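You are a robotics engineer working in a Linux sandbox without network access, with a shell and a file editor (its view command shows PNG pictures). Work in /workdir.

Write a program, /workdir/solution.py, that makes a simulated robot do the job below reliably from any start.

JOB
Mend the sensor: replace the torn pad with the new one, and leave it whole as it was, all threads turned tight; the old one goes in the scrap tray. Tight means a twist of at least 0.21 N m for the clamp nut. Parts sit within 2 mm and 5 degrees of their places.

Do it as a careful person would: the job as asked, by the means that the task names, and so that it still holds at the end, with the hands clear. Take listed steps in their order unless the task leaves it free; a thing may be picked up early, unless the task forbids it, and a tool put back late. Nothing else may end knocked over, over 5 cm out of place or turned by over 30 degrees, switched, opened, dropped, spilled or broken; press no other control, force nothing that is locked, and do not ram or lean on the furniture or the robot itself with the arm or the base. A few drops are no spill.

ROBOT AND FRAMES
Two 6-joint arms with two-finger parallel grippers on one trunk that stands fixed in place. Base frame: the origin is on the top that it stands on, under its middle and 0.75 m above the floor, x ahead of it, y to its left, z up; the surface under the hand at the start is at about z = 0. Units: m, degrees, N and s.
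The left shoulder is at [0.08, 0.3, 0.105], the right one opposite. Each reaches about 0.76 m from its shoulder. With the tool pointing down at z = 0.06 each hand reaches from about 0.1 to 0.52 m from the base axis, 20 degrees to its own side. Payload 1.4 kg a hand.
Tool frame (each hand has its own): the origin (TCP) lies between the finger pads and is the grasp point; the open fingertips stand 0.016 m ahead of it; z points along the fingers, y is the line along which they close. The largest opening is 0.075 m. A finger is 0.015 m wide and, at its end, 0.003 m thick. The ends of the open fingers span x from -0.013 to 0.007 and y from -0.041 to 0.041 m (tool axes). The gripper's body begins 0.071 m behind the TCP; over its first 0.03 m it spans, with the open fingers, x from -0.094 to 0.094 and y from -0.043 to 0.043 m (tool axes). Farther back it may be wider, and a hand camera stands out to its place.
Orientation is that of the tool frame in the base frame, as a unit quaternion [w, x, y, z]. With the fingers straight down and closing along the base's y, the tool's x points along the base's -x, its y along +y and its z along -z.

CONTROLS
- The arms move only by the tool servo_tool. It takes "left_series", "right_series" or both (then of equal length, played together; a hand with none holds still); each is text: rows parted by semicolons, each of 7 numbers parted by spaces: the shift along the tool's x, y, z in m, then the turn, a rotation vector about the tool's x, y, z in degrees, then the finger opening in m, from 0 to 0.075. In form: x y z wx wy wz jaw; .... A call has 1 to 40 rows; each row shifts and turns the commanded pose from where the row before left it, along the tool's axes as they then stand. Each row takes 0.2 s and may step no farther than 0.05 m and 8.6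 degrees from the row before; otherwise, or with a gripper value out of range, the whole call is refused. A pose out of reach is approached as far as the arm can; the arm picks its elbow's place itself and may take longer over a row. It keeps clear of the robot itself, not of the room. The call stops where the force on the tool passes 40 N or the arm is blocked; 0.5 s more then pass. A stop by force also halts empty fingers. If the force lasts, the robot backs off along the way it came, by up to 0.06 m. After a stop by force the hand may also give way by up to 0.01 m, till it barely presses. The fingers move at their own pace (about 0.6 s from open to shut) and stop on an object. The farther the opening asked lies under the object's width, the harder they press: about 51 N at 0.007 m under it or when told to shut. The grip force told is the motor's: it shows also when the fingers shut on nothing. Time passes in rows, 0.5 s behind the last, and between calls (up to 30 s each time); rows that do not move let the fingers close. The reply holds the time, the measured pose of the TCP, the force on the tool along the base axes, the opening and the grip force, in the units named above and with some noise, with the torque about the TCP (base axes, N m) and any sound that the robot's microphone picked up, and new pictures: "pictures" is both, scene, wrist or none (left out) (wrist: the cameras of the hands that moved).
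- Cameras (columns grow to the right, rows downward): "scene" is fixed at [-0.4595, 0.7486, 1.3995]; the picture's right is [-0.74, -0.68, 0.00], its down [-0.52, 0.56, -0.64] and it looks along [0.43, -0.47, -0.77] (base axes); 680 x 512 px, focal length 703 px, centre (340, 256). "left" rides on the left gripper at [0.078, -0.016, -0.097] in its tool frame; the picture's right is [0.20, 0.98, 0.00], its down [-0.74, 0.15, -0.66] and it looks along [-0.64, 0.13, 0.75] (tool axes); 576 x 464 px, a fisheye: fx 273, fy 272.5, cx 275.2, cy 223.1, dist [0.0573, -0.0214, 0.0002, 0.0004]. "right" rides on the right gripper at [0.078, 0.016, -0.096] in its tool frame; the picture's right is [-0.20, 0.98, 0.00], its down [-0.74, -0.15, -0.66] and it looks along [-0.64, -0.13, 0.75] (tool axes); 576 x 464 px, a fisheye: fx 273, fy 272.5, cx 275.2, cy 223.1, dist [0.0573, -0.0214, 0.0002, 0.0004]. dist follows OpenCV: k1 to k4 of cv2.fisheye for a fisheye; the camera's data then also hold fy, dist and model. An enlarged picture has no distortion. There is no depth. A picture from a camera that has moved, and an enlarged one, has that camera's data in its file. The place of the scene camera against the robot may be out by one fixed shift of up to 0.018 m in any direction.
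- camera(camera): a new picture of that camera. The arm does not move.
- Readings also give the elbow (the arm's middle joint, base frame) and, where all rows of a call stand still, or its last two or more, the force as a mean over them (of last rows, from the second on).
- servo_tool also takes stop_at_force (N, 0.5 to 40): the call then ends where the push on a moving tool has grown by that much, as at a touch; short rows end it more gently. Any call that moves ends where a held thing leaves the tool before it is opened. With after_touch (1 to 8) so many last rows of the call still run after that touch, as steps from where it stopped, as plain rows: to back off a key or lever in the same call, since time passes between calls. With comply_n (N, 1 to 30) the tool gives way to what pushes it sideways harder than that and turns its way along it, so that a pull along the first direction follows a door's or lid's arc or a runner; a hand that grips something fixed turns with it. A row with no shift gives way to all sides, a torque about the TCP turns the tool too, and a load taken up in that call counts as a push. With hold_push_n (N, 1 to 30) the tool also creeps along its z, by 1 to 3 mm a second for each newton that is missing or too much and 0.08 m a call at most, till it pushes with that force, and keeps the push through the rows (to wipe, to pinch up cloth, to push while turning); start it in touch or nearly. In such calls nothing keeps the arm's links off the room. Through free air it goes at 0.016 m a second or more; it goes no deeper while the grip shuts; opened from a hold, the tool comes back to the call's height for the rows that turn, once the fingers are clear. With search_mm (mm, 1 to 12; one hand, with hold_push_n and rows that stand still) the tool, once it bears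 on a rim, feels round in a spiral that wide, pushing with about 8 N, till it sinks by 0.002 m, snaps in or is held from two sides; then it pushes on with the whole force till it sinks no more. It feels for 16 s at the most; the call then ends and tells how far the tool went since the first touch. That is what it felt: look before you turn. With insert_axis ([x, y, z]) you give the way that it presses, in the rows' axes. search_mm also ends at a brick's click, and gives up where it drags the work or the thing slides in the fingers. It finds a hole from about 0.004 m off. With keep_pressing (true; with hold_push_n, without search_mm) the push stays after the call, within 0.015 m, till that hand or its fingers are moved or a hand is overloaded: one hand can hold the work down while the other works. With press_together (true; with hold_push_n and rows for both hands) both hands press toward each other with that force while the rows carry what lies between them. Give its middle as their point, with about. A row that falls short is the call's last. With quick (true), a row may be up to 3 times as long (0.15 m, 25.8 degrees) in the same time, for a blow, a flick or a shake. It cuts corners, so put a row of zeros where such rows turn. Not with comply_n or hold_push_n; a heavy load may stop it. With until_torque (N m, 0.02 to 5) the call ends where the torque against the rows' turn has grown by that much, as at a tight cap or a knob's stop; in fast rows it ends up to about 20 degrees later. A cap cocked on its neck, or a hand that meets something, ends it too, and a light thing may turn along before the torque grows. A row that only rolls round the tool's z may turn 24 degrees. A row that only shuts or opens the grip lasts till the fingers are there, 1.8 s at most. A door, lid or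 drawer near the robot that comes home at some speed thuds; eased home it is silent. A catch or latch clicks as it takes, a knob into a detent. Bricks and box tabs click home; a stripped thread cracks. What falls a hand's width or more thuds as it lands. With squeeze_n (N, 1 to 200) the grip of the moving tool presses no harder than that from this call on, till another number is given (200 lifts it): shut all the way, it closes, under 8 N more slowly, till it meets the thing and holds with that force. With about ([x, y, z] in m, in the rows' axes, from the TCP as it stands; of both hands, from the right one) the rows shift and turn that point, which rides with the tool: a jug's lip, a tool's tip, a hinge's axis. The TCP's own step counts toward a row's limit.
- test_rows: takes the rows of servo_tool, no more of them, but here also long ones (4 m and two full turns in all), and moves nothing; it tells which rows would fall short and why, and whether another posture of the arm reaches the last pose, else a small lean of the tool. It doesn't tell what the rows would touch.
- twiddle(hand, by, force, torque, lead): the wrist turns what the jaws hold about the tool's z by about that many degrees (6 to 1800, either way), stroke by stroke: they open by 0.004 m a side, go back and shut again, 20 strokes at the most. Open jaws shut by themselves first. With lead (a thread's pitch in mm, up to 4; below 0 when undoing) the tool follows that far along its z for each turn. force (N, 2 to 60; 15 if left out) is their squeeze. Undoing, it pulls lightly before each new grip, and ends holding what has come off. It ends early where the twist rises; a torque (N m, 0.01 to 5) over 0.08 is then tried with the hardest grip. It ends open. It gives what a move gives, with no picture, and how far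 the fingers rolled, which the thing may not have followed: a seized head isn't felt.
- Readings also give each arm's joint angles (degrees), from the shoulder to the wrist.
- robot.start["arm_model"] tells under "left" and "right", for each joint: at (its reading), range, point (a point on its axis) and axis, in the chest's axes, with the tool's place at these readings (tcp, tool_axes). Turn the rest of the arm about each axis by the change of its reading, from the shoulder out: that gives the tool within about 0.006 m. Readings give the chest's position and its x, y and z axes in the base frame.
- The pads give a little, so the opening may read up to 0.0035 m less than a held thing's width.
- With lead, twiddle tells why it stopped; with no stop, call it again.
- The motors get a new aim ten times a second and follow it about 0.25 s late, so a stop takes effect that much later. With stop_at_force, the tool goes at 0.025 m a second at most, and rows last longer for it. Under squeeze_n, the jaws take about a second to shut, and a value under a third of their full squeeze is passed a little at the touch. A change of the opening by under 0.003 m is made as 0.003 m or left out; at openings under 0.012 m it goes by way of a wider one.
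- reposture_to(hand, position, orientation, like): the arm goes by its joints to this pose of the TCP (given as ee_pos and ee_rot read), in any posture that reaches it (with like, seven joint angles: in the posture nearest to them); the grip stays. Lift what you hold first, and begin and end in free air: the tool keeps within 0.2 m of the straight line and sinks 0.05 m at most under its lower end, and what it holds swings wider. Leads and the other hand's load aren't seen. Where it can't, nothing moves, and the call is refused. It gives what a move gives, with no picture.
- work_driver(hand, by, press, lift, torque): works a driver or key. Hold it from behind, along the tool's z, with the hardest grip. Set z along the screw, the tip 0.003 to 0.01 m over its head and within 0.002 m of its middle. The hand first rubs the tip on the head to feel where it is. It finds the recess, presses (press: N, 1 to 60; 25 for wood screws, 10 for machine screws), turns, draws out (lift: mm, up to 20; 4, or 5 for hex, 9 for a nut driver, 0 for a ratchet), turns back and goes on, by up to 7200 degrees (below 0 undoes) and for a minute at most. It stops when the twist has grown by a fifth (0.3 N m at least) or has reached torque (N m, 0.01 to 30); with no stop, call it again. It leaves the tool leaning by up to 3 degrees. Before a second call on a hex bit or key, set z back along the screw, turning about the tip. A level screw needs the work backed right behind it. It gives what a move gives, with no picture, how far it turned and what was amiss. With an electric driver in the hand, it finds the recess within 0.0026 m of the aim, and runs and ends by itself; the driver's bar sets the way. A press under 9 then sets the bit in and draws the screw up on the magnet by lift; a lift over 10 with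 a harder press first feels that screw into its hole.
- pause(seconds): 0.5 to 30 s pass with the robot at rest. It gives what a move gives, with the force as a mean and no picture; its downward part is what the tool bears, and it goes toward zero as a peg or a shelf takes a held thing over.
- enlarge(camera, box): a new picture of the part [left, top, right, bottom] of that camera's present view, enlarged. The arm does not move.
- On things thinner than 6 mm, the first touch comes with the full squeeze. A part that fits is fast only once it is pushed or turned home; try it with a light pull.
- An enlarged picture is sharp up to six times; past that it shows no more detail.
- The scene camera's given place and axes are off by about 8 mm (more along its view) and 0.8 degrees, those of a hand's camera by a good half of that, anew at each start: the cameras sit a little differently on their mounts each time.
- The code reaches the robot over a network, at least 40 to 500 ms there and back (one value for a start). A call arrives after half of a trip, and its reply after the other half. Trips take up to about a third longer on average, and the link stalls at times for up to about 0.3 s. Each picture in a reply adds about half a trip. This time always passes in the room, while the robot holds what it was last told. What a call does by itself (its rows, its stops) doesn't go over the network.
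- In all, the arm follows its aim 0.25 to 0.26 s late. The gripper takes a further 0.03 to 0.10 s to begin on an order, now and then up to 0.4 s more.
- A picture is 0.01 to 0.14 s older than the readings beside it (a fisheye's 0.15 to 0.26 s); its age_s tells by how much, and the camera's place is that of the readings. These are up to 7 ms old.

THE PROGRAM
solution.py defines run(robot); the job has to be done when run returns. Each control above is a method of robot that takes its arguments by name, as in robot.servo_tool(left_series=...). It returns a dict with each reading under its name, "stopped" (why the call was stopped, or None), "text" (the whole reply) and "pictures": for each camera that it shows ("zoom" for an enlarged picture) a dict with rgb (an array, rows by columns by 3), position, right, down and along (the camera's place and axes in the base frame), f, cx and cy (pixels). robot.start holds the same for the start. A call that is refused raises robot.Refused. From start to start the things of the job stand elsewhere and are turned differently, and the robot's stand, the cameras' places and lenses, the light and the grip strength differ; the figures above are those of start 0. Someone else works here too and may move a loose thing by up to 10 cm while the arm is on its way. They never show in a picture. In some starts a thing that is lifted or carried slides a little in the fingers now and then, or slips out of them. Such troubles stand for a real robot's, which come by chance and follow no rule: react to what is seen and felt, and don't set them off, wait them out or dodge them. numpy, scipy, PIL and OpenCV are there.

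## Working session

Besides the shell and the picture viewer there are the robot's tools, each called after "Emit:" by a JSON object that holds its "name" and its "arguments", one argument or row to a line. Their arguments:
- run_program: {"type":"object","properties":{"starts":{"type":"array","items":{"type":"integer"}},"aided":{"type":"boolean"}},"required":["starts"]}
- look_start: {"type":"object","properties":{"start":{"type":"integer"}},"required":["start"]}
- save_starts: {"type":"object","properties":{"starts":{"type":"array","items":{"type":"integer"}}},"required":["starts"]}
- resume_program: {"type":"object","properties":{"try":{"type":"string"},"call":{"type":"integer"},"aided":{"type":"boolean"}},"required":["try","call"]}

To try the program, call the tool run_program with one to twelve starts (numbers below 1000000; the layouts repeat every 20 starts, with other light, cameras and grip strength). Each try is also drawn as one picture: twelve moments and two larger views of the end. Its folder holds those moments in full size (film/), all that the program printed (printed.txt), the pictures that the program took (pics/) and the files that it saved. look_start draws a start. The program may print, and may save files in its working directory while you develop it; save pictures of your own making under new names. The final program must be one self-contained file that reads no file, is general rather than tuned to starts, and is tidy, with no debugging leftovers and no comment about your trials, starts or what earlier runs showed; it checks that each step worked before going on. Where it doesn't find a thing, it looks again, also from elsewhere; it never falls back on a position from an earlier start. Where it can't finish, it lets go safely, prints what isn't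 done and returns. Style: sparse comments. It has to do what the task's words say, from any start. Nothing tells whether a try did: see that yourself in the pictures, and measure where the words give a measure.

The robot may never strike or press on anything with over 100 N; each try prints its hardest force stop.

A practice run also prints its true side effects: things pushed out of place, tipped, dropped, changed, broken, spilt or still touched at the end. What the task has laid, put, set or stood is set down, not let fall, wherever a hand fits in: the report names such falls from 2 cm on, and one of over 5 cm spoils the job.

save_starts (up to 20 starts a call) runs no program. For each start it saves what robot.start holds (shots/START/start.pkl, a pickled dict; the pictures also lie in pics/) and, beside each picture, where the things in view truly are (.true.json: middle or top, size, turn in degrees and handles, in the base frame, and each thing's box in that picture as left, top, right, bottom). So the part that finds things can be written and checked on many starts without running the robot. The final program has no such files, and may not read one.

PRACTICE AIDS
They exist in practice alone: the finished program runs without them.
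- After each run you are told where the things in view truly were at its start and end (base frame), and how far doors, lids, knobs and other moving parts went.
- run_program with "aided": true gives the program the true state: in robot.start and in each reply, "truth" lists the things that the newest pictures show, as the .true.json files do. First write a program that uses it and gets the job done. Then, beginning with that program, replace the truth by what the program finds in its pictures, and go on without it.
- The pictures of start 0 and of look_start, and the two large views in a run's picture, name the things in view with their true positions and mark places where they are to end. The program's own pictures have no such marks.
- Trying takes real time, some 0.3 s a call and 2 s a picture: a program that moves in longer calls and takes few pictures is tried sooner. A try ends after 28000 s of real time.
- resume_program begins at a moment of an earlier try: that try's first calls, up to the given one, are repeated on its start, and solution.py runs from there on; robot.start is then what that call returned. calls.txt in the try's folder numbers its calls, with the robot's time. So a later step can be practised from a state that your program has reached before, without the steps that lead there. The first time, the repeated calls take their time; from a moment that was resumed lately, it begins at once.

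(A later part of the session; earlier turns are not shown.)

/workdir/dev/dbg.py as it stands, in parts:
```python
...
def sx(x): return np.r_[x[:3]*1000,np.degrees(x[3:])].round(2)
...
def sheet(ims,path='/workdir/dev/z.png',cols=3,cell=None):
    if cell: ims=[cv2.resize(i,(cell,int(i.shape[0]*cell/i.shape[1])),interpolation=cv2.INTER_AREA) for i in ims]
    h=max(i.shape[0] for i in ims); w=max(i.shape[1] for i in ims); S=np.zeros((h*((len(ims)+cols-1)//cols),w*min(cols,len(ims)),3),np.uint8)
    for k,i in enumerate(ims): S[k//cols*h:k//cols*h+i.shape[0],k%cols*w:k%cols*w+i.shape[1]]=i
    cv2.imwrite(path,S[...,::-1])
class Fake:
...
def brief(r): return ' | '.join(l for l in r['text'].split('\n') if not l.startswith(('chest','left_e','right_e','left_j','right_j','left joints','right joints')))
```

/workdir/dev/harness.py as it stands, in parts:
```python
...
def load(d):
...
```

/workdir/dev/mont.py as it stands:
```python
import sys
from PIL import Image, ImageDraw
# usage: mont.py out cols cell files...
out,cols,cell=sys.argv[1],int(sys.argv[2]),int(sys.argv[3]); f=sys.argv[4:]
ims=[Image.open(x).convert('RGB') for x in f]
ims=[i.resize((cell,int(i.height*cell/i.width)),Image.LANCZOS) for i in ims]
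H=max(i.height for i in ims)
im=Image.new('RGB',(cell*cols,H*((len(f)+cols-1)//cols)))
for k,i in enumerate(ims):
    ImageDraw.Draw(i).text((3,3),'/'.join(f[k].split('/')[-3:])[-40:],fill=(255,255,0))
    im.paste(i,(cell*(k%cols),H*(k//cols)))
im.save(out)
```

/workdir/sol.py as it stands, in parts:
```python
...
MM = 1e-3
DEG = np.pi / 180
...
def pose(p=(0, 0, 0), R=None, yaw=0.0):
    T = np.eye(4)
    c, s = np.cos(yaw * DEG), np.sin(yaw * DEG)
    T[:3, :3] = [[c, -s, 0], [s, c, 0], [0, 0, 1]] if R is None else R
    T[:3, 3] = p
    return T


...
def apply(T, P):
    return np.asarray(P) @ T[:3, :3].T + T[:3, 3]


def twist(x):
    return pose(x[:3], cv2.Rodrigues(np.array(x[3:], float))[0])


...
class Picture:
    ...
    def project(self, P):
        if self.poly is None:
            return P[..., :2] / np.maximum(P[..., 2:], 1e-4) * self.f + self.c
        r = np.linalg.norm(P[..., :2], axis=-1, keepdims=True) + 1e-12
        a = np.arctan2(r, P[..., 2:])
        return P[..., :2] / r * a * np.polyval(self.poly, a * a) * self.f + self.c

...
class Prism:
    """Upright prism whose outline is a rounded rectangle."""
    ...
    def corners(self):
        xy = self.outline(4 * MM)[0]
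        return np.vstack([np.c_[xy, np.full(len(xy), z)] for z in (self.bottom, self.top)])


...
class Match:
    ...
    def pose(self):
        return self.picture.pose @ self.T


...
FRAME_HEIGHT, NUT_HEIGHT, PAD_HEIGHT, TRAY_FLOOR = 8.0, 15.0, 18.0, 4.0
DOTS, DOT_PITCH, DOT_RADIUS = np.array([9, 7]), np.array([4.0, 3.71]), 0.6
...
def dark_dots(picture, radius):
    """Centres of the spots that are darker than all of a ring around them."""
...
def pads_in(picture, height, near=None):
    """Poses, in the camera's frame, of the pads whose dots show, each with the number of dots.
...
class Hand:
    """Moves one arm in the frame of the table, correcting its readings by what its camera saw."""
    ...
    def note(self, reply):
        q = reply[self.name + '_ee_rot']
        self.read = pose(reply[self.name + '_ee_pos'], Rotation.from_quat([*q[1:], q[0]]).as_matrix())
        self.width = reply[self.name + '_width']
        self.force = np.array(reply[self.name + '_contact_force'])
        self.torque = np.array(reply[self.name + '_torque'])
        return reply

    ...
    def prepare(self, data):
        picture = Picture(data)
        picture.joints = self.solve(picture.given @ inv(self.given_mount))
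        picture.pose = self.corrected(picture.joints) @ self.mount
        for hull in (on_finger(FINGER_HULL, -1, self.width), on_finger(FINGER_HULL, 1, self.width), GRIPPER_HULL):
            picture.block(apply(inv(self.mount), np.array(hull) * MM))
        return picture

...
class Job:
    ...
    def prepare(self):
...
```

```bash
cd /workdir; cat > dev/lg.sh <<'E'
#!/bin/bash
# lg.sh RUN FROM TO : log lines between two call numbers
awk -v a=${2:-0} -v b=${3:-99999} '{ if ($1+0>0 || $1=="0") n=$1+0; if (n>=a && n<=b) print }' /workdir/runs/$1/out.txt | sed 's/  */ /g; s/\[ /[/g; s/ cpu 0\.[0-4]$//' | cut -c1-${W:-170}
E
chmod +x dev/lg.sh; dev/lg.sh 013_start1 101 135; echo ...; dev/lg.sh 013_start1 215 400
```

```text
 105 201.6 feel 1 0.007 -> False at [286.6 1.4 88.4 y56.7 t0.2] lag [0.3 0.9 -0.1 0.1 -0.2 0.6] w 26.7 F [-0.3 0.6 -3.1] M [-0.07 -0.01 -0.01]
 105 201.6 comes_off left clamp nut- -> True 
 105 201.6 park left (left)
 105 201.6 free_spot (left) clamp nut- -> [0.26 0.22] 
 108 207.4 free_spot (left) clamp nut- -> [0.26 0.22] 
 108 207.4 set_down left (0.255,0.219,0)
 110 211.6 see l clamp nut- 4 q 0.84 n 52 innov [0.9 1.1 -1.2 1.5 -0.1 0. ] [253.4 222.0 42.3 y29.1 t1.5]
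 121 224.1 feel -1 0.03 -> True at [255.4 220.8 15.1 y-19.6 t1.1] lag [-0.1 -1.8 -3.6 -0.4 0.2 0.4] w 26.7 F [2.7 -1. 9.4] M [0.05 0.02 0.02]
 121 224.1 release left
 125 228.3 see l clamp nut- 8 q 0.87 n 81 innov [0.6 -0.4 -0.9 1.1 0.3 -0. ] [255.7 221.2 -4.7 y29.7 t1.3]
 125 228.3 remove clamp nut+
 125 228.3 undo clamp nut+
 125 228.3 reach_nut clamp nut+ 1
 125 228.3 swing left clamp nut+ -> (-110,110) 
 125 228.3 swing right clamp nut+ -> (-110,-60) 
 129 237.2 see l sensor 6 q 0.86 n 458 innov [1.2 1.7 -3.4 0.6 -0.9 1. ] [272.0 48.0 -3.4 y106.3 t1.1]
 133 244.3 see l sensor 6 q 0.92 n 490 innov [2. 0.6 -0.1 -0.3 -0.1 -0.2] [273.9 48.6 -0.1 y105.2 t0.3]
...
 218 410.0 feel -1 0.03 -> True at [178.8 -15.8 20.0 y-72.7 t0.4] lag [0.7 0.3 -4.6 0.2 -0.2 0.1] w 26.7 F [1.3 -2.6 11. ] M [-0.01 0.04 0.02]
 218 410.0 release left
 222 414.1 see l clamp nut+ 8 q 0.90 n 81 innov [-0.1 0.2 0.8 -0.2 -0.9 0. ] [179.3 -16.8 -0.5 y-30.1 t1.0]
 222 414.1 remove clamp frame
 222 414.1 plan clamp frame -> (left,180,0) 
 222 414.1 take clamp frame left 180 0
 226 420.1 see l sensor 6 q 0.93 n 440 innov [1.8 1.6 -0.2 -0. -0.2 0.7] [272.7 48.2 -0.2 y106.1 t0.2]
 227 420.1 see l clamp frame 8 q 0.91 n 201 innov [-1.3 -0. -0.3 -0.2 -1.2 -0. ] [275.1 45.7 47.2 y105.3 t1.2]
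 227 420.1 inspect left clamp frame 1.5 -> True 
 229 422.6 see l sensor 6 q 0.92 n 431 innov [-0. 0.6 -0.5 -0. -0. 0.1] [274.3 46.6 -0.5 y105.4 t0.0]
 230 422.6 see l clamp frame 8 q 0.90 n 200 innov [-1.6 0. -0.2 -0. -1.5 0.1] [275.1 45.4 47.3 y105.4 t1.5]
 230 422.6 inspect left clamp frame 1.5 -> True 
 232 426.1 settle [274.8 46.7 65.5 y105.3 t0.0] 0.0008 -> at [275.3 46.4 65.8 y-74.8 t0.1] lag [-1.5 0.6 -1.5 0.2 -0.3 0.8] w 70.7 F [-0.3 1. 1. ] M [-0.02 0.05 -0.03]
 233 427.5 grip 50.0 at [275.6 46.8 65.6 y-74.7 t0.3] lag [-1.9 0.2 -1.3 0.2 -0.4 0.7] w 53.5 F [3.5 -4.7 7.7] M [0.03 0.13 0. ]
 242 438.3 feel 1 0.02 0.003 -> False at [275.7 46.1 88.3 y-74.6 t0.1] lag [-2. 0.9 3. 0.2 -0.3 0.7] w 53.5 F [0.6 0.7 -3.7] M [-0.07 0.02 -0.06]
 242 438.3 park left (left)
 242 438.3 free_spot (left) clamp frame -> [0.23 0.33] 
 245 444.4 free_spot (left) clamp frame -> [0.22 0.35] 
 245 444.4 set_down left (0.222,0.3525,0)
 248 449.3 see l clamp frame 4 q 0.99 n 183 innov [-0.2 -0.5 -0.4 -0.3 -0.4 0. ] [220.7 354.1 41.4 y-150.6 t0.9]
 257 459.7 feel -1 0.03 -> True at [220.7 353.7 17.5 y29.3 t0.2] lag [1.2 -1. -3.1 -0.4 -0.6 0.8] w 53.5 F [1. -0.2 9.9] M [0.3 0. -0.02]
 257 459.7 release left
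 261 463.8 see l clamp frame 8 q 0.99 n 218 innov [0. 0.2 0.7 -0.8 -0.6 0.1] [220.6 353.4 -0.2 y-150.7 t1.7]
 261 463.8 scrap
 261 463.8 plan torn pad (..) -> (right,0,0) 
 261 463.8 take torn pad right 0 0
 266 476.8 see r sensor 6 q 0.96 n 420 innov [-1. -0.2 1.3 -1. 0.3 0.2] [276.2 45.8 1.3 y105.5 t1.0]
 267 476.8 see r torn pad 8 innov [0.4 -0.4 -0.7 0. -0.6 0.1] [275.0 47.4 42.3 y105.4 t0.6]
 267 476.8 inspect right torn pad 1.5 -> True 
 269 479.0 see r sensor 6 q 0.95 n 429 innov [2. -0. 0.6 -0.4 -0.3 0.2] [274.6 49.1 0.6 y105.5 t0.5]
 270 479.0 see r torn pad 8 innov [-0.2 0.3 -0.2 0.3 -0.3 0.1] [274.4 46.5 42.9 y105.4 t0.4]
 270 479.0 inspect right torn pad 1.5 -> True 
 272 482.3 settle [274.8 46.7 68.0 y-74.7 t0.0] 0.0008 -> at [274.1 46.7 68.4 y105.0 t0.2] lag [1.9 0.8 0.6 0.4 -0.8 0.6] w 47.0 F [3.5 5.7 0.9] M [-0.01 0.05 -0.06]
 273 484.0 grip 26.8 at [274.0 46.9 68.7 y105.2 t0.5] lag [2. 0.6 0.3 0.2 -0.4 0.4] w 28.6 F [4.2 6.2 1.1] M [-0.01 0.06 -0.03]
 276 487.6 feel 1 0.0075 0.003 -> False at [276.7 49.6 78.7 y105.2 t1.2] lag [-0.7 -2.1 -0.7 -0.4 -0.1 0.4] w 28.6 F [-3.8 -6.3 -3.2] M [0.06 0.06 -0.03]
 279 494.1 see r scrap tray 8 innov [-3.9 6.7 -0. 0. 0. -6. ] [365.6 -236.0 -0.0 y72.0 t0.0] cpu 0.5
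 281 496.8 see r scrap tray 8 innov [1.3 -1. 0. 0. -0. -0. ] [367.0 -235.1 -0.0 y72.0 t0.0] cpu 0.5
 281 496.8 set_down right (0.367,-0.2351,0.004)
 284 503.0 see r torn pad 4 innov [2.2 -0.9 -1.9 0.5 -2.4 0.5] [367.5 -233.3 44.0 y89.9 t2.3]
 295 515.4 feel -1 0.03 -> True at [365.8 -233.8 26.6 y89.8 t1.7] lag [0.6 -1.6 -2.7 -0.5 -0.2 -0.4] w 28.6 F [0.4 -0.2 6.7] M [0.17 0.22 0.03]
 295 515.4 release right
 299 519.5 see r torn pad 8 innov [-1.4 -0.7 3.2 0.2 0.8 -0.3] [366.8 -234.8 2.0 y90.1 t0.5]
 301 521.1 see r scrap tray 8 innov [3. -5.4 -0. -0. -0. -0. ] [373.0 -233.9 -0.0 y72.0 t0.0] cpu 0.6
 301 521.1 fit new pad
 301 521.1 insert new pad
 301 521.1 plan new pad ([274.8 46.7 43.0 y105.3 t0.0],[274.8 46.7 43.0 y-74.7 t0.0]) -> (left,0,0) 
 301 521.1 take new pad left 0 0
 306 533.6 see l new pad 8 innov [-0.4 -3.9 0. -1. -0.1 -0.3] [352.3 248.1 4.5 y37.8 t1.0]
 308 535.6 see l new pad 8 innov [-0.7 -1.3 0.3 -0.1 0.2 -0.1] [352.5 246.6 4.7 y37.7 t0.8]
 314 542.5 settle [352.6 246.2 29.7 y-142.3 t0.8] 0.0008 -> at [352.3 246.4 29.6 y37.8 t0.7] lag [-0.3 -1.2 1.8 0.1 -0.3 0.8] w 47.5 F [2.3 -0.4 -2. ] M [0.06 0. -0.03]
 315 543.5 grip 26.8 at [353.1 244.9 30.1 y37.8 t0.7] lag [-1.1 0.4 1.3 0.1 -0.2 0.8] w 28.4 F [-2.4 0.2 0.8] M [0.02 0.03 -0.06]
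 319 553.1 see l new pad 4 innov [1.4 -1.4 -2.7 -0.6 -2.3 -0.3] [273.4 44.2 80.3 y-75.0 t2.5]
 320 553.1 see l sensor 6 q 0.95 n 285 innov [0.2 0.4 -0.9 -0. -0.2 -0.1] [274.3 47.0 -0.9 y105.2 t0.2]
 322 555.5 see l new pad 4 innov [-0.2 -0.4 0.1 -0. 0. 0.2] [273.1 46.8 55.4 y-75.3 t0.6]
 323 555.5 see l sensor 6 q 0.96 n 295 innov [-0.2 0.2 0.8 -0.2 -0. -0. ] [274.8 46.6 0.8 y105.3 t0.2]
 325 557.2 see l new pad 4 innov [-0.1 -0.3 -0. 0. -0. 0.2] [273.2 47.2 51.0 y-75.2 t0.7]
 326 557.2 see l sensor 6 q 0.97 n 303 innov [-0.1 -0.1 -0. 0. 0. 0. ] [274.9 46.6 -0.0 y105.3 t0.0]
 332 563.7 settle [273.9 48.2 76.9 y105.7 t2.3] 0.00035 -> at [273.7 48.3 77.2 y-74.0 t2.4] lag [0.3 0.8 0.8 0.2 -0. 0.1] w 28.4 F [2.3 -3.8 0.7] M [0. -0.01 0.03]
 338 569.6 feel -1 0.0125 0.0015 -> True at [273.6 49.3 70.5 y-74.2 t2.4] lag [0.4 -0.1 -1.6 0.2 -0. 0.2] w 28.4 F [3.4 -3.8 5.4] M [0.02 0.13 0.07]
 338 569.6 release left
 342 573.8 see l sensor 6 q 0.97 n 403 innov [0.3 0.5 1.3 0.1 0. -0.1] [274.1 46.8 1.3 y105.2 t0.1]
 343 573.8 see l new pad 8 innov [2.8 0.2 1.2 0.1 -5.1 0.1] [273.4 50.9 44.3 y105.4 t5.1]
 343 573.8 inspect left new pad -> False 
Trying again: the new pad is not in its seat
 343 573.8 fit new pad
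 343 573.8 insert new pad
 343 573.8 plan new pad ([274.8 46.7 43.0 y105.3 t0.0],[274.8 46.7 43.0 y-74.7 t0.0]) -> (left,180,0) 
 343 573.8 take new pad left 180 0
 345 576.4 see l new pad 8 innov [0.3 -0.1 -0.4 0. -0.1 -0.1] [273.4 51.3 44.0 y105.3 t5.2]
 347 578.5 see l new pad 8 innov [0.6 -0.5 -0.6 0. -0. 0.2] [273.7 52.1 43.4 y105.5 t5.2]
 349 581.7 settle [274.4 50.0 68.3 y105.5 t5.2] 0.0008 -> at [274.1 50.0 67.9 y-74.6 t5.4] lag [1.7 -0.3 -1. -0.1 -0.2 0.4] w 46.3 F [2.3 -3.5 1.1] M [-0.01 0.02 0.03]
 350 583.2 grip 26.8 at [275.2 49.7 68.3 y-74.7 t5.3] lag [0.6 0. -1.4 -0.1 0.1 0.5] w 28.6 F [-0.5 0.7 0.1] M [0.01 0.01 -0.01]
 352 585.2 see l new pad 4 innov [-3.1 -0.4 -2.2 0. 2.3 -0.2] [276.4 43.4 75.9 y104.8 t2.0]
 353 585.2 see l sensor 6 q 0.95 n 287 innov [0.1 -0.6 -0.5 0.1 0.1 0.2] [275.3 46.8 -0.5 y105.5 t0.1]
 355 587.5 see l new pad 4 innov [-0.1 0.6 -0.4 0. 0. 0.1] [273.5 47.7 56.5 y104.8 t0.2]
 356 587.5 see l sensor 6 q 0.96 n 291 innov [-0.2 -0.7 -0.8 -0.1 -0.1 0.1] [275.6 46.9 -0.8 y105.4 t0.2]
 358 589.4 see l new pad 4 innov [0. 0.4 -0.2 0. -0. 0.1] [273.6 47.1 51.6 y104.8 t0.1]
 359 589.4 see l sensor 6 q 0.96 n 299 innov [0.2 -0.4 -0.1 0. 0. 0.1] [275.0 47.1 -0.1 y105.4 t0.0]
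 365 595.8 settle [273.8 48.9 76.2 y105.4 t2.3] 0.00035 -> at [274.5 48.0 76.5 y-74.7 t2.2] lag [0.4 0.6 0.2 0.1 -0.2 1.2] w 28.6 F [-3.2 2.3 -1.9] M [-0.04 0. -0.01]
 371 601.8 feel -1 0.0125 0.0015 -> True at [273.9 48.3 69.8 y-74.7 t2.2] lag [1.1 0.3 -2.2 0.1 -0.2 1.2] w 28.6 F [2. -1.9 5.7] M [0.05 0.12 -0.05]
 371 601.8 release left
 375 606.0 see l sensor 6 q 0.97 n 404 innov [0.3 1. 1.1 -0. -0. -0.2] [273.8 46.8 1.1 y105.1 t0.0]
 376 606.0 see l new pad 8 innov [1.3 0.3 1.4 0. -4.9 0.4] [273.8 49.4 44.5 y105.7 t4.9]
 376 606.0 inspect left new pad -> False 
Trying again: the new pad is not in its seat
 376 606.0 fit new pad
 376 606.0 insert new pad
 376 606.0 plan new pad ([274.8 46.7 43.0 y105.3 t0.0],[274.8 46.7 43.0 y-74.7 t0.0]) -> (left,180,0) 
 376 606.0 take new pad left 180 0
 378 608.4 see l new pad 8 innov [0.4 0. -0.4 -0. -0.1 -0.2] [273.6 49.9 44.1 y105.6 t5.0]
 380 610.4 see l new pad 8 innov [0. -1. -0.2 0. 0. 0.2] [274.6 50.2 43.8 y105.8 t5.0]
 382 613.6 settle [275.2 48.1 68.7 y105.8 t5.0] 0.0008 -> at [275.1 48.6 68.3 y-74.7 t5.1] lag [1.4 -0.8 -1. 0.1 -0.4 1.1] w 46.5 F [-1.6 1.8 -0.3] M [0. 0.07 -0.03]
 383 615.1 grip 26.8 at [275.2 48.0 68.1 y-74.5 t5.1] lag [1.4 -0.2 -0.8 0.1 -0.4 0.9] w 28.6 F [3. -4.1 4.6] M [-0.18 0.04 -0.02]
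 385 617.1 see l new pad 4 innov [-3.1 0.1 -3. 0.4 2.2 -0.2] [278.2 42.7 74.9 y104.9 t2.1]
 386 617.1 see l sensor 6 q 0.96 n 296 innov [0.3 -0.8 -0.6 0.1 0.1 0.2] [275.5 47.1 -0.6 y105.5 t0.2]
 388 619.4 see l new pad 4 innov [-0. 0.4 -0.2 0.1 -0.1 0.1] [273.8 47.1 55.7 y104.6 t0.4]
 389 619.4 see l sensor 6 q 0.96 n 294 innov [-0.5 0. -0.3 -0.2 -0.2 -0.1] [275.0 46.4 -0.3 y105.2 t0.2]
 391 621.3 see l new pad 4 innov [0.2 0.4 0.2 -0. 0.1 0.1] [273.2 46.9 52.3 y104.6 t0.5]
 392 621.3 see l sensor 6 q 0.96 n 300 innov [-0.2 0.8 -0.1 -0. 0. -0.1] [274.1 46.3 -0.1 y105.2 t0.0]
 398 627.9 settle [273.6 49.5 76.5 y105.3 t2.2] 0.00035 -> at [273.8 49.4 76.0 y-74.5 t2.3] lag [1.1 0.1 2.4 -0. -0.4 0.7] w 28.6 F [0.6 0.2 -2. ] M [-0.07 0.06 0.02]
```

```bash
cd /workdir; cat > dev/t_sq.py <<'E'
import sys,time; sys.path[:0]=['/workdir/dev','/workdir']
from dbg import *; import harness
L=harness.load('/workdir/runs/013_start1'); ims=[]
for n,h in((308,'left'),(319,'left'),(325,'left'),(343,'left'),(347,'left'),(352,'left'),(270,'right'),(284,'right')):
    H=Hand(Fake(L[0][2]),h); H.note(L[n-1][2] if 'left_width' in L[n-1][2] else L[n-2][2]); pic=H.prepare(L[n][2]['pictures']['zoom']); pic.blocked[:]=0
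    z=[t for t in L[n][2]['truth'] if t['name']==('pad' if h=='left' else 'torn pad')][0]
    hgt=z['centre'][2]+.009
    depth=(hgt-pic.pose[2,3])/min(pic.pose[2,2],-.5); uv=dark_dots(pic,DOT_RADIUS*MM*pic.f[0]/depth)
    T,c=pads_in(pic,hgt,np.eye(4))[0]
    ij=np.array(list(np.ndindex(9,7))); P=np.c_[(ij-(DOTS-1)/2)*DOT_PITCH,np.full(63,PAD_HEIGHT)]*MM
    d,i=cKDTree(uv).query(pic.project(apply(T,P))); ok=d<5
    f=lambda x:(pic.project(apply(T@twist(x[:6]),P[ok]*[1,1+x[6],1]))-uv[i[ok]]).ravel()
    r=least_squares(f,np.zeros(7),loss='cauchy',f_scale=.7,x_scale=[MM]*3+[DEG]*3+[.01])
    print(n,z['centre'],z['tilt'],ok.sum(),'rms6 %.2f rms7 %.2f'%(np.sqrt((d[ok]**2).mean()/2),np.sqrt((r.fun**2).mean())),sx(r.x[:6]),'ratio %.4f'%r.x[6],'w',H.width)
    im=pic.rgb.astype(np.uint8).copy()
    for u in pic.project(apply(T,Prism(50,40,0,0,4.5).corners())): cv2.circle(im,tuple(u.round().astype(int).tolist()),1,(0,255,0),-1)
    ims.append(im)
sheet(ims,cols=4,cell=480)
E
python3 dev/t_sq.py
```

```text
308 [0.337, 0.244, 0.017] 0 63 rms6 0.08 rms7 0.07 [-0.67 -0.05  0.81  0.09  0.56  0.06] ratio -0.0065 w 0.0475
319 [0.263, 0.045, 0.093] 0 62 rms6 0.23 rms7 0.14 [-3.13 -0.33  3.57  0.41  2.45  0.29] ratio -0.0322 w 0.0284
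325 [0.263, 0.047, 0.064] 2 63 rms6 0.24 rms7 0.11 [-3.47 -0.36  3.97  0.5   2.69  0.34] ratio -0.0358 w 0.0284
343 [0.264, 0.047, 0.054] 5 63 rms6 0.07 rms7 0.07 [-0.66 -0.07  0.76  0.09  0.48  0.06] ratio -0.0061 w 0.0463
347 [0.264, 0.047, 0.054] 5 63 rms6 0.07 rms7 0.06 [-0.58 -0.05  0.71  0.08  0.48  0.05] ratio -0.0056 w 0.0463
352 [0.265, 0.043, 0.089] 1 61 rms6 0.22 rms7 0.14 [-2.99 -0.3   3.38  0.37  2.32  0.26] ratio -0.0306 w 0.0286
270 [0.266, 0.044, 0.052] 0 55 rms6 0.47 rms7 0.47 [-0.63  0.06  0.7  -0.09  0.51 -0.06] ratio -0.0066 w 0.047
284 [0.365, -0.235, 0.058] 1 52 rms6 0.43 rms7 0.37 [-2.98  0.36  3.07 -0.51  2.26 -0.38] ratio -0.0341 w 0.0286
```

View /workdir/dev/z.png

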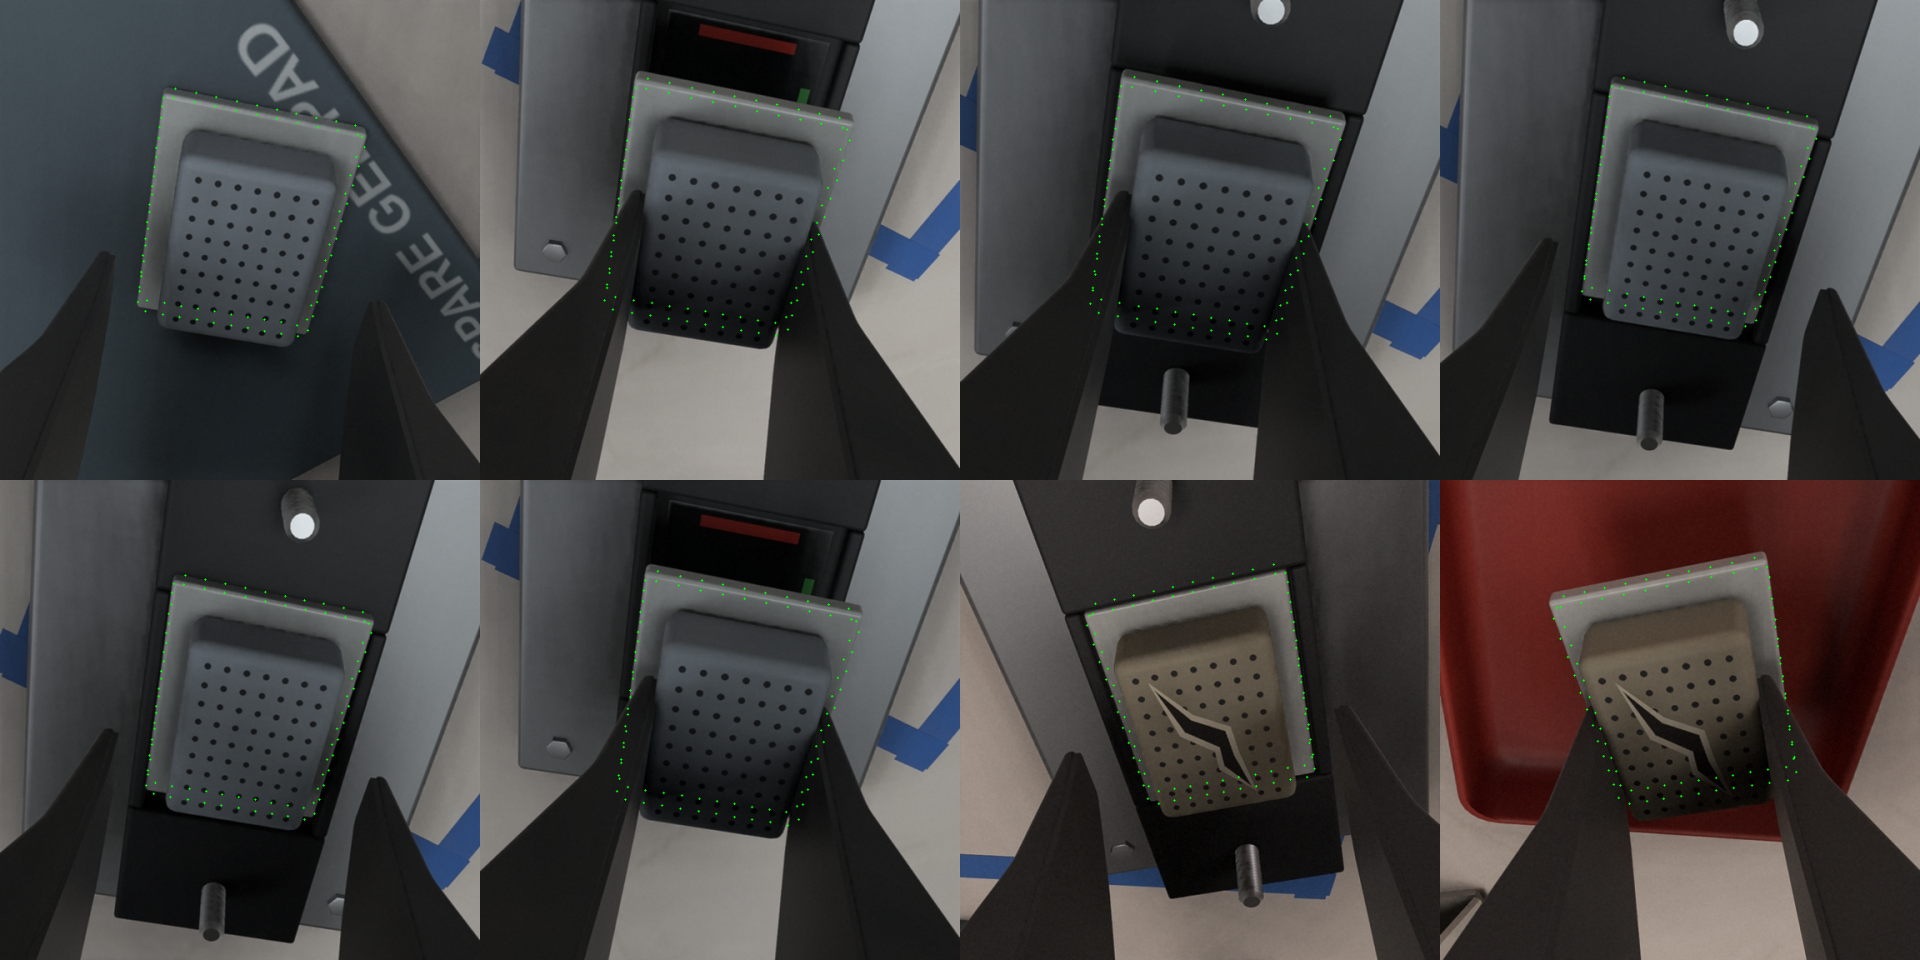

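```bash
cd /workdir; grep -n -i "trying\|gave\|while" runs/013_start10/out.txt; grep -n " fit " runs/013_start10/out.txt | head -4; dev/lg.sh 013_start10 300 440 | tail -75
```

```text
213:Trying again: the new pad is not in its seat
234:Trying again: the new pad is not in its seat
261:Trying again: the clamp frame is not where it was
287:Trying again: the clamp frame is not in its seat
296:Trying again: the clamp frame slipped out of the fingers
302:Trying again: the sensor is not where it was
353:Gave up: the sensor is nowhere to be seen. Not done: fit the frame, tighten the first nut, tighten the second nut.
193: 309  549.4 fit new pad
214: 349  599.1 fit new pad
235: 382  631.2 fit new pad
255: 420  677.6 fit clamp frame
 316 562.7 see l new pad 8 innov [0.5 1.2 0.3 0. 0.1 0.3] [269.3 356.7 6.9 y50.1 t0.5]
 320 567.8 settle [269.4 356.5 31.8 y-129.9 t0.5] 0.0008 -> at [268.7 356.2 31.9 y50.3 t0.6] lag [1.2 1.7 0.8 0.3 -0.4 0.7] w 45.2 F [3.7 1.9 0.9] M [-0.04 0.03 -0.03]
 321 568.8 grip 26.8 at [268.8 356.4 31.8 y50.3 t0.4] lag [1.1 1.5 0.9 0.4 -0.2 0.6] w 28.9 F [1.1 0.3 -1.1] M [-0.04 0.04 -0.01]
 325 577.8 see l new pad 4 innov [1.3 1.2 -2. -0.1 -1.8 -0.2] [268.5 -1.3 75.8 y-33.4 t1.3]
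 326 577.8 see l sensor 6 q 0.91 n 263 innov [2.8 -0.2 -0.9 0.1 -0.4 1.1] [267.8 -0.4 -0.9 y148.2 t0.4]
 328 580.0 see l new pad 4 innov [-0. 0. -0.2 0. 0.2 0. ] [270.4 0.0 55.1 y-33.7 t0.5]
 329 580.0 see l sensor 6 q 0.92 n 285 innov [0.4 0.5 -0.4 0.1 -0.2 0.2] [269.5 -2.4 -0.4 y147.2 t0.2]
 331 581.9 see l new pad 4 innov [-0.7 -0.3 -0.1 -0. 0. 0. ] [270.7 -0.4 51.9 y-33.9 t0.5]
 332 581.9 see l sensor 6 q 0.93 n 297 innov [0.6 0.4 -0. 0. -0. -0.1] [269.6 -2.3 -0.0 y147.0 t0.0]
 338 588.8 settle [268.5 -1.5 75.7 y147.6 t1.6] 0.00035 -> at [267.9 -0.2 76.3 y-32.6 t1.6] lag [0.3 -0.8 2. -0.4 0.2 0. ] w 28.6 F [3.2 -5.2 0.5] M [0. -0.04 0.02]
 344 594.9 feel -1 0.0125 0.0015 -> True at [267.3 -0.4 70.7 y-32.7 t1.7] lag [1. -0.7 -1.4 -0.2 -0. 0.1] w 28.6 F [4.4 -3.8 6. ] M [0.11 0.16 0.01]
 344 594.9 release left
 348 599.1 see l sensor 6 q 0.95 n 386 innov [0.6 1. 0.7 -0.1 -0. -0.4] [269.3 -2.6 0.7 y146.7 t0.1]
 349 599.1 see l new pad 8 innov [3. -0.2 2.1 0.1 -5.2 0.2] [266.6 0.4 45.2 y147.3 t5.2]
 349 599.1 inspect left new pad -> False 
Trying again: the new pad is not in its seat
 349 599.1 fit new pad
 349 599.1 insert new pad
 349 599.1 plan new pad ([270.3 -2.2 43.0 y147.1 t0.0],[270.3 -2.2 43.0 y-32.9 t0.0]) -> (left,180,0) 
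 349 599.1 take new pad left 180 0
 351 601.6 see l new pad 8 innov [-0. -1.8 -0.3 0.1 -0.1 0.3] [267.5 1.9 44.9 y147.6 t5.4]
 353 603.7 see l new pad 8 innov [-0.7 0. 0.6 0.1 0.2 0. ] [268.1 1.5 45.4 y147.6 t5.1]
 355 606.8 settle [270.0 0.3 70.3 y147.6 t5.1] 0.0008 -> at [270.6 0.8 70.3 y-32.3 t4.9] lag [-0.8 -1. 1.2 -0.6 0.2 0.2] w 46.8 F [4.2 -5.3 0.5] M [0.07 -0.03 0.04]
 356 607.8 grip 26.8 at [270.2 0.3 70.2 y-32.3 t4.9] lag [-0.4 -0.5 1.3 -0.4 0.1 0.2] w 28.9 F [4.6 -5.4 0.4] M [0.06 -0.01 0.05]
 358 609.8 see l new pad 4 innov [-1.4 -0.4 -1.8 0.3 1.6 -0.4] [272.0 -5.0 75.8 y146.1 t1.8]
 359 609.8 see l sensor 6 q 0.91 n 260 innov [-0.5 -0.3 0.4 -0.1 0.1 0. ] [271.1 -2.1 0.4 y147.1 t0.2]
 361 612.0 see l new pad 4 innov [0.5 0.3 -0.1 -0.2 -0.2 -0. ] [269.2 -2.3 57.7 y146.2 t0.3]
 362 612.0 see l sensor 6 q 0.92 n 259 innov [0.1 0.4 -1.2 -0. -0.1 0. ] [270.0 -2.4 -1.2 y147.1 t0.1]
 364 613.8 see l new pad 4 innov [0.3 -0.1 0.1 -0.2 -0.1 -0. ] [269.3 -1.9 52.6 y146.2 t0.2]
 365 613.8 see l sensor 6 q 0.92 n 275 innov [0. -0.2 0.2 0. 0.1 -0. ] [270.5 -2.0 0.2 y147.1 t0.1]
 371 620.9 settle [269.1 -1.8 75.9 y147.6 t1.2] 0.00035 -> at [268.1 0.7 76.0 y-32.1 t1.5] lag [1. -0.4 2.4 -0.1 -0.4 0.3] w 28.9 F [4. -5. 0.7] M [0.02 0.06 0.03]
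 377 627.0 feel -1 0.0125 0.0015 -> True at [267.9 1.2 70.6 y-32.1 t1.5] lag [1.2 -0.8 -1.2 -0.1 -0.4 0.3] w 28.9 F [0.4 -2.7 5.6] M [0.05 0.09 0.03]
 377 627.0 release left
 381 631.2 see l sensor 6 q 0.95 n 386 innov [0.1 -0.7 0.6 -0. -0. 0.1] [270.6 -1.5 0.6 y147.2 t0.0]
 382 631.2 see l new pad 8 innov [4.8 0. 2.3 0.1 -5.4 0.3] [264.9 1.2 45.3 y147.3 t5.4]
 382 631.2 inspect left new pad -> False 
Trying again: the new pad is not in its seat
 382 631.2 fit new pad
 382 631.2 insert new pad
 382 631.2 plan new pad ([270.3 -2.2 43.0 y147.1 t0.0],[270.3 -2.2 43.0 y-32.9 t0.0]) -> (right,0,22) 
 382 631.2 take new pad right 0 22
 387 646.0 see r new pad 8 innov [0.3 -0.3 1.1 0.4 -1.2 0.4] [264.5 1.7 46.5 y147.7 t6.6]
 389 648.0 see r new pad 8 innov [-1.5 0.1 0. -0.2 0. -0.2] [265.7 0.8 46.4 y147.6 t6.6]
 394 654.3 settle [263.3 2.5 73.0 y-32.3 t15.4] 0.0008 -> at [262.6 2.5 73.1 y147.7 t15.4] lag [-0.1 0. 1. 0.6 0.2 0.5] w 46.8 F [-0.2 -0.7 -3.2] M [-0.04 -0.05 -0.03]
 395 655.3 grip 26.8 at [262.7 2.9 73.3 y147.7 t15.4] lag [-0.2 -0.4 0.8 0.6 0.2 0.5] w 28.9 F [2.1 3.7 0.9] M [-0.05 -0.01 -0.01]
 397 657.2 see r new pad 4 innov [3.4 -0.8 -1.4 1.9 -2.5 0.7] [266.7 3.6 77.4 y148.0 t3.9]
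 398 657.2 see r sensor 6 q 0.98 n 322 innov [-0.4 0.7 1.6 -0. 0.1 0.1] [270.3 -3.0 1.6 y147.2 t0.1]
 400 659.5 see r new pad 4 innov [1.4 -0.7 -0.3 -0.2 0.1 0.1] [268.5 -0.5 52.5 y147.2 t0.8]
 401 659.5 see r sensor 6 q 0.95 n 331 innov [0.9 -0.8 0.3 -0.2 -0. -0. ] [270.1 -0.9 0.3 y147.1 t0.2]
 403 661.4 see r new pad 4 innov [1.1 -0.1 -0.4 -0.2 0.2 0.1] [268.0 -0.4 49.5 y147.3 t0.6]
 404 661.4 see r sensor 6 q 0.96 n 332 innov [-0.2 0.3 -0.3 0.1 0. -0. ] [270.3 -2.6 -0.3 y147.1 t0.1]
 409 667.2 settle [265.7 0.2 75.9 y-34.5 t24.7] 0.00035 -> at [265.6 -0.2 76.0 y145.3 t24.8] lag [1.2 -0.6 1.4 0. 0.1 0.4] w 28.9 F [0.4 4.8 -0.5] M [-0.02 -0.01 -0.03]
 415 673.3 feel -1 0.0125 0.0015 -> True at [266.3 -1.6 70.3 y145.4 t25.1] lag [0.6 0.8 -2. 0.2 0.3 0.4] w 28.9 F [-0.5 5.6 5.4] M [0.01 0.22 -0.09]
 415 673.3 release right
 419 677.6 see r sensor 6 q 0.98 n 394 innov [-0.5 0.3 0.7 0. -0.1 0. ] [270.5 -2.7 0.7 y147.1 t0.1]
 420 677.6 see r new pad 8 innov [-0.1 0.4 -0.2 0.7 -0.5 -0. ] [269.9 -2.7 42.8 y147.1 t0.8]
 420 677.6 inspect right new pad -> True 
 420 677.6 fit clamp frame
 420 677.6 insert clamp frame
 420 677.6 plan clamp frame ([270.3 -2.2 47.5 y147.1 t0.0],[270.3 -2.2 47.5 y-32.9 t0.0]) -> (right,0,0) 
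 420 677.6 take clamp frame right 0 0
 424 688.9 see r clamp frame 8 q 0.03 n 6 NONE
 425 688.9 see r clamp frame 20 q 0.04 n 9 NONE
Trying again: the clamp frame is not where it was
 425 688.9 find clamp frame [0.25 -0.37]
 425 688.9 search clamp frame [0.25 -0.37 0. ] (left,right)
 429 693.7 see r clamp frame 22 q 0.90 n 195 innov [-8.9 -2.9 -10.6 1.5 -0.4 2.8] [330.4 -348.8 -10.6 y152.7 t1.5]
 429 693.7 fit clamp frame
 429 693.7 insert clamp frame
 429 693.7 plan clamp frame ([270.3 -2.2 47.5 y147.1 t0.0],[270.3 -2.2 47.5 y-32.9 t0.0]) -> (right,180,0) 
 429 693.7 take clamp frame right 180 0
 432 700.9 see r clamp frame 8 q 0.98 n 235 innov [0.2 -2. 5.4 0.2 -0.9 0. ] [331.2 -346.8 -5.3 y152.7 t2.1]
 434 702.9 see r clamp frame 8 q 0.98 n 235 innov [0.1 -0.9 -1.2 0.2 -0.3 -0. ] [331.4 -346.0 -6.5 y152.7 t2.4]
 437 707.2 settle [332.2 -345.7 11.5 y152.7 t2.4] 0.0008 -> at [332.0 -346.4 11.6 y-27.4 t2.6] lag [-0.7 -0.5 -1.5 -0.2 -0.2 -0.2] w 71.0 F [2.2 0. 4.3] M [0.07 -0.06 -0.
 438 708.2 grip 50.0 at [333.1 -345.2 11.2 y-27.6 t2.2] lag [-1.7 -1.7 -1. -0.6 0.2 0. ] w 53.6 F [-1.6 0.4 4.2] M [-0.02 -0.08 -0.01]
```

```bash
cd /workdir; dev/lg.sh 013_start10 439 520 | head -80; cd runs/013_start10; grep -o "^ *[0-9]* .*see" out.txt | awk '$1>443 && $1<515{printf "s%04d.jpg ",$1}'
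```

```text
 442 716.9 see r clamp frame 4 q 0.94 n 181 innov [-1. -0.4 -2.1 -0.2 0.8 -0. ] [270.3 -2.4 79.2 y147.5 t0.8]
 443 716.9 see r sensor 6 q 0.95 n 153 innov [1.4 1.1 -2.9 0.7 -0.9 -0.5] [267.4 -2.5 -2.9 y146.6 t1.1]
 445 719.0 see r clamp frame 4 q 0.97 n 187 innov [0.6 0.4 0.3 0.1 -0.4 -0.2] [271.2 -3.4 72.0 y147.2 t0.5]
 446 719.0 see r sensor 6 q 0.93 n 145 innov [0. 0.2 -0.1 0. -0.3 -0. ] [270.0 -2.2 -0.1 y147.1 t0.3]
 448 720.9 see r clamp frame 4 q 0.92 n 181 innov [0.1 0.7 -0.2 0.1 -0.1 -0. ] [271.1 -3.0 67.6 y147.2 t0.7]
 449 720.9 see r sensor 6 q 0.91 n 138 innov [0.2 -0. -0.1 0. -0.1 0. ] [270.1 -2.1 -0.1 y147.1 t0.1]
 455 727.6 settle [269.8 -2.2 84.9 y147.0 t0.7] 0.00035 -> at [270.1 -1.9 84.2 y-33.0 t0.8] lag [-1.7 0.8 3.3 0.8 0. 0.2] w 53.6 F [0.6 2.1 -2.7] M [-0.06 0. 0.01]
 467 739.8 feel -1 0.025 0.0015 -> True at [270.3 -1.5 71.2 y-33.1 t1.0] lag [-1.8 0.4 -1.7 0.5 0.3 0.3] w 53.6 F [0.1 -0.1 0.3] M [-0.05 0.04 -0.01]
 469 744.7 wiggle 0.0012 1.2 -> at [269.8 -1.0 68.6 y-33.4 t0.8] lag [-0.1 -0.4 1.6 0.5 -0.1 0.4] w 53.6 F [-2.7 -3.9 -2.6] M [0.06 0.05 -0.01]
 472 747.7 feel -1 0.025 0.0015 -> True at [269.9 -1.4 66.9 y-33.5 t0.8] lag [-0.2 0. -1.2 0.4 0.1 0.5] w 53.6 F [3.5 3.6 5.3] M [-0.2 0.08 -0.02]
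 472 747.7 release right
 476 752.0 see r sensor 6 q 0.89 n 400 innov [1. -0. 0.7 -0.1 0. 0.4] [269.6 -1.6 0.7 y147.4 t0.1]
 477 752.0 see r clamp frame 8 q 0.87 n 210 innov [-2.2 0.1 -0.2 0.4 -1.4 -1.1] [272.0 -3.4 47.3 y146.0 t1.5]
 477 752.0 inspect right clamp frame -> False 
Trying again: the clamp frame is not in its seat
 477 752.0 fit clamp frame
 477 752.0 insert clamp frame
 477 752.0 plan clamp frame ([270.3 -2.2 47.5 y147.1 t0.0],[270.3 -2.2 47.5 y-32.9 t0.0]) -> (right,180,0) 
 477 752.0 take clamp frame right 180 0
 479 754.5 see r clamp frame 8 q 0.85 n 205 innov [-0.9 0.4 -0.7 0.1 0.1 -0.2] [272.5 -4.3 46.6 y145.8 t1.5]
 481 756.5 see r clamp frame 8 q 0.85 n 205 innov [-0.3 -0.5 -0.1 -0. -0. -0. ] [273.1 -4.0 46.5 y145.8 t1.5]
 483 759.8 settle [273.5 -4.2 64.5 y145.8 t1.5] 0.0008 -> at [273.8 -4.3 64.5 y-34.5 t1.3] lag [-0.9 1.2 -1.2 0.4 0.2 0.7] w 71.5 F [-1.6 -1.9 0.4] M [-0.06 -0.01 -0.06]
 484 760.8 grip 50.0 at [273.9 -3.8 64.4 y-34.5 t1.5] lag [-1. 0.7 -1.1 0.3 0.1 0.7] w 53.6 F [-4.6 -4.9 0.1] M [-0.02 -0.15 -0.08]
Trying again: the clamp frame slipped out of the fingers
 485 762.7 find clamp frame [0.27 -0. ]
 485 762.7 search clamp frame [0.27 -0. 0. ] (left,right)
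 489 767.7 see r clamp frame 22 q 0.96 n 232 innov [2.1 3.6 13.6 12.8 0.4 -3.6] [274.0 -0.3 63.8 y146.5 t12.8]
 491 771.3 see r sensor 6 q 0.52 n 276 NONE cpu 0.5
 492 771.3 see r sensor 20 q 0.53 n 278 NONE cpu 0.7
Trying again: the sensor is not where it was
 492 771.3 find sensor [0.27 -0. ]
 492 771.3 search sensor [0.27 -0. 0. ] (left,right)
 495 774.3 see r sensor 22 q 0.51 n 274 NONE cpu 0.6
 496 774.3 see r sensor 22 q 0.25 n 106 NONE
 497 774.3 see r sensor 22 q 0.24 n 94 NONE cpu 0.7
 498 774.3 see r sensor 22 q 0.21 n 56 NONE cpu 0.5
 502 787.6 see l sensor 22 q 0.24 n 91 NONE cpu 0.7
 503 787.6 see l sensor 22 q 0.21 n 75 NONE cpu 0.7
 504 787.6 see l sensor 22 q 0.28 n 117 NONE cpu 0.6
 505 787.6 see l sensor 22 q 0.22 n 51 NONE cpu 0.5
 508 793.3 see l sensor 22 q 0.28 n 97 NONE
 509 793.3 see l sensor 22 q 0.22 n 90 NONE cpu 0.5
 510 793.3 see l sensor 22 q 0.55 n 265 NONE cpu 0.7
 511 793.3 see l sensor 22 q 0.20 n 70 NONE cpu 0.7
 515 805.6 see r sensor 22 q 0.31 n 133 NONE cpu 0.7
 516 805.6 see r sensor 22 q 0.37 n 135 NONE cpu 0.5
 517 805.6 see r sensor 22 q 0.28 n 125 NONE cpu 0.8
 518 805.6 see r sensor 22 q 0.36 n 113 NONE cpu 0.5
s0445.jpg s0446.jpg s0448.jpg s0449.jpg s0476.jpg s0477.jpg s0479.jpg s0481.jpg s0489.jpg s0491.jpg s0492.jpg s0495.jpg s0496.jpg s0497.jpg s0498.jpg s0502.jpg s0503.jpg s0504.jpg s0505.jpg s0508.jpg s0509.jpg s0510.jpg s0511.jpg 
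```

```bash
cd /workdir/runs/013_start10; python3 /workdir/dev/mont.py /workdir/dev/z.png 3 600 s0448.jpg s0449.jpg s0476.jpg s0477.jpg s0489.jpg s0491.jpg; python3 - <<'E'
import sys; sys.path[:0]=['/workdir/dev','/workdir']
import harness
from dbg import *
L=harness.load('.')
for n in (448,476,477,484,485,489):
    r=L[n][2]; print(n,L[n][0],brief(r)[:600] if n in(484,485) else '',[(t['name'],t['centre'],t['yaw'],t['tilt']) for t in r.get('truth',[]) if t['name'] in('clamp frame','touch sensor','pad')])
E
```

```text
448 enlarge  [('touch sensor', [0.279, 0.006, 0.032], -32.0, 0), ('pad', [0.279, 0.005, 0.052], 148.0, 0), ('clamp frame', [0.28, 0.005, 0.071], 148.0, 1)]
476 enlarge  [('touch sensor', [0.279, 0.006, 0.032], -32.0, 0), ('pad', [0.279, 0.006, 0.052], 148.0, 0), ('clamp frame', [0.28, 0.005, 0.052], 147.0, 0)]
477 enlarge  [('touch sensor', [0.279, 0.006, 0.032], -32.0, 0), ('pad', [0.279, 0.006, 0.052], 148.0, 0), ('clamp frame', [0.28, 0.005, 0.052], 147.0, 0)]
484 servo_tool clock: 760.8 | left_contact_force: [0.6, 0.4, 0.7] | left_mean force: [1.08, 0.2, -0.01] | left_torque: [0.02, 0.01, 0.02] | left_width: 0.0468 | left_grip_force: 0.1 | right_contact_force: [-4.6, -4.9, 0.1] | right_mean force: [-3.68, -3.65, 0.22] | right_torque: [-0.02, -0.15, -0.08] | right_width: 0.0536 | right_grip_force: 27.1 [('touch sensor', [0.279, 0.006, 0.032], -32.0, 0), ('pad', [0.279, 0.006, 0.052], 148.0, 0), ('clamp frame', [0.28, 0.005, 0.052], 148.0, 0)]
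485 servo_tool clock: 762.7 | left_contact_force: [0.5, 0.6, 0.6] | left_mean force: [0.89, 0.31, 0.06] | left_torque: [0.0, -0.01, 0.0] | left_width: 0.0468 | left_grip_force: 0.1 | right_contact_force: [-0.9, -1.1, -1.8] | right_mean force: [0.16, -0.26, -2.24] | right_torque: [0.05, 0.01, 0.02] | right_width: 0.0502 | right_grip_force: 0.1 | stopped in row 7 (right hand): the held thing left the tool; the commanded pose is now the measured one [('touch sensor', [0.279, 0.006, 0.032], -32.0, 0), ('pad', [0.279, 0.006, 0.052], 148.0, 0), ('clamp frame', [0.28, 0.01, 0.068], 147.0, 13)]
489 enlarge  [('touch sensor', [0.279, 0.006, 0.032], -32.0, 0), ('pad', [0.279, 0.006, 0.052], 148.0, 0), ('clamp frame', [0.28, 0.01, 0.068], 147.0, 13)]
```

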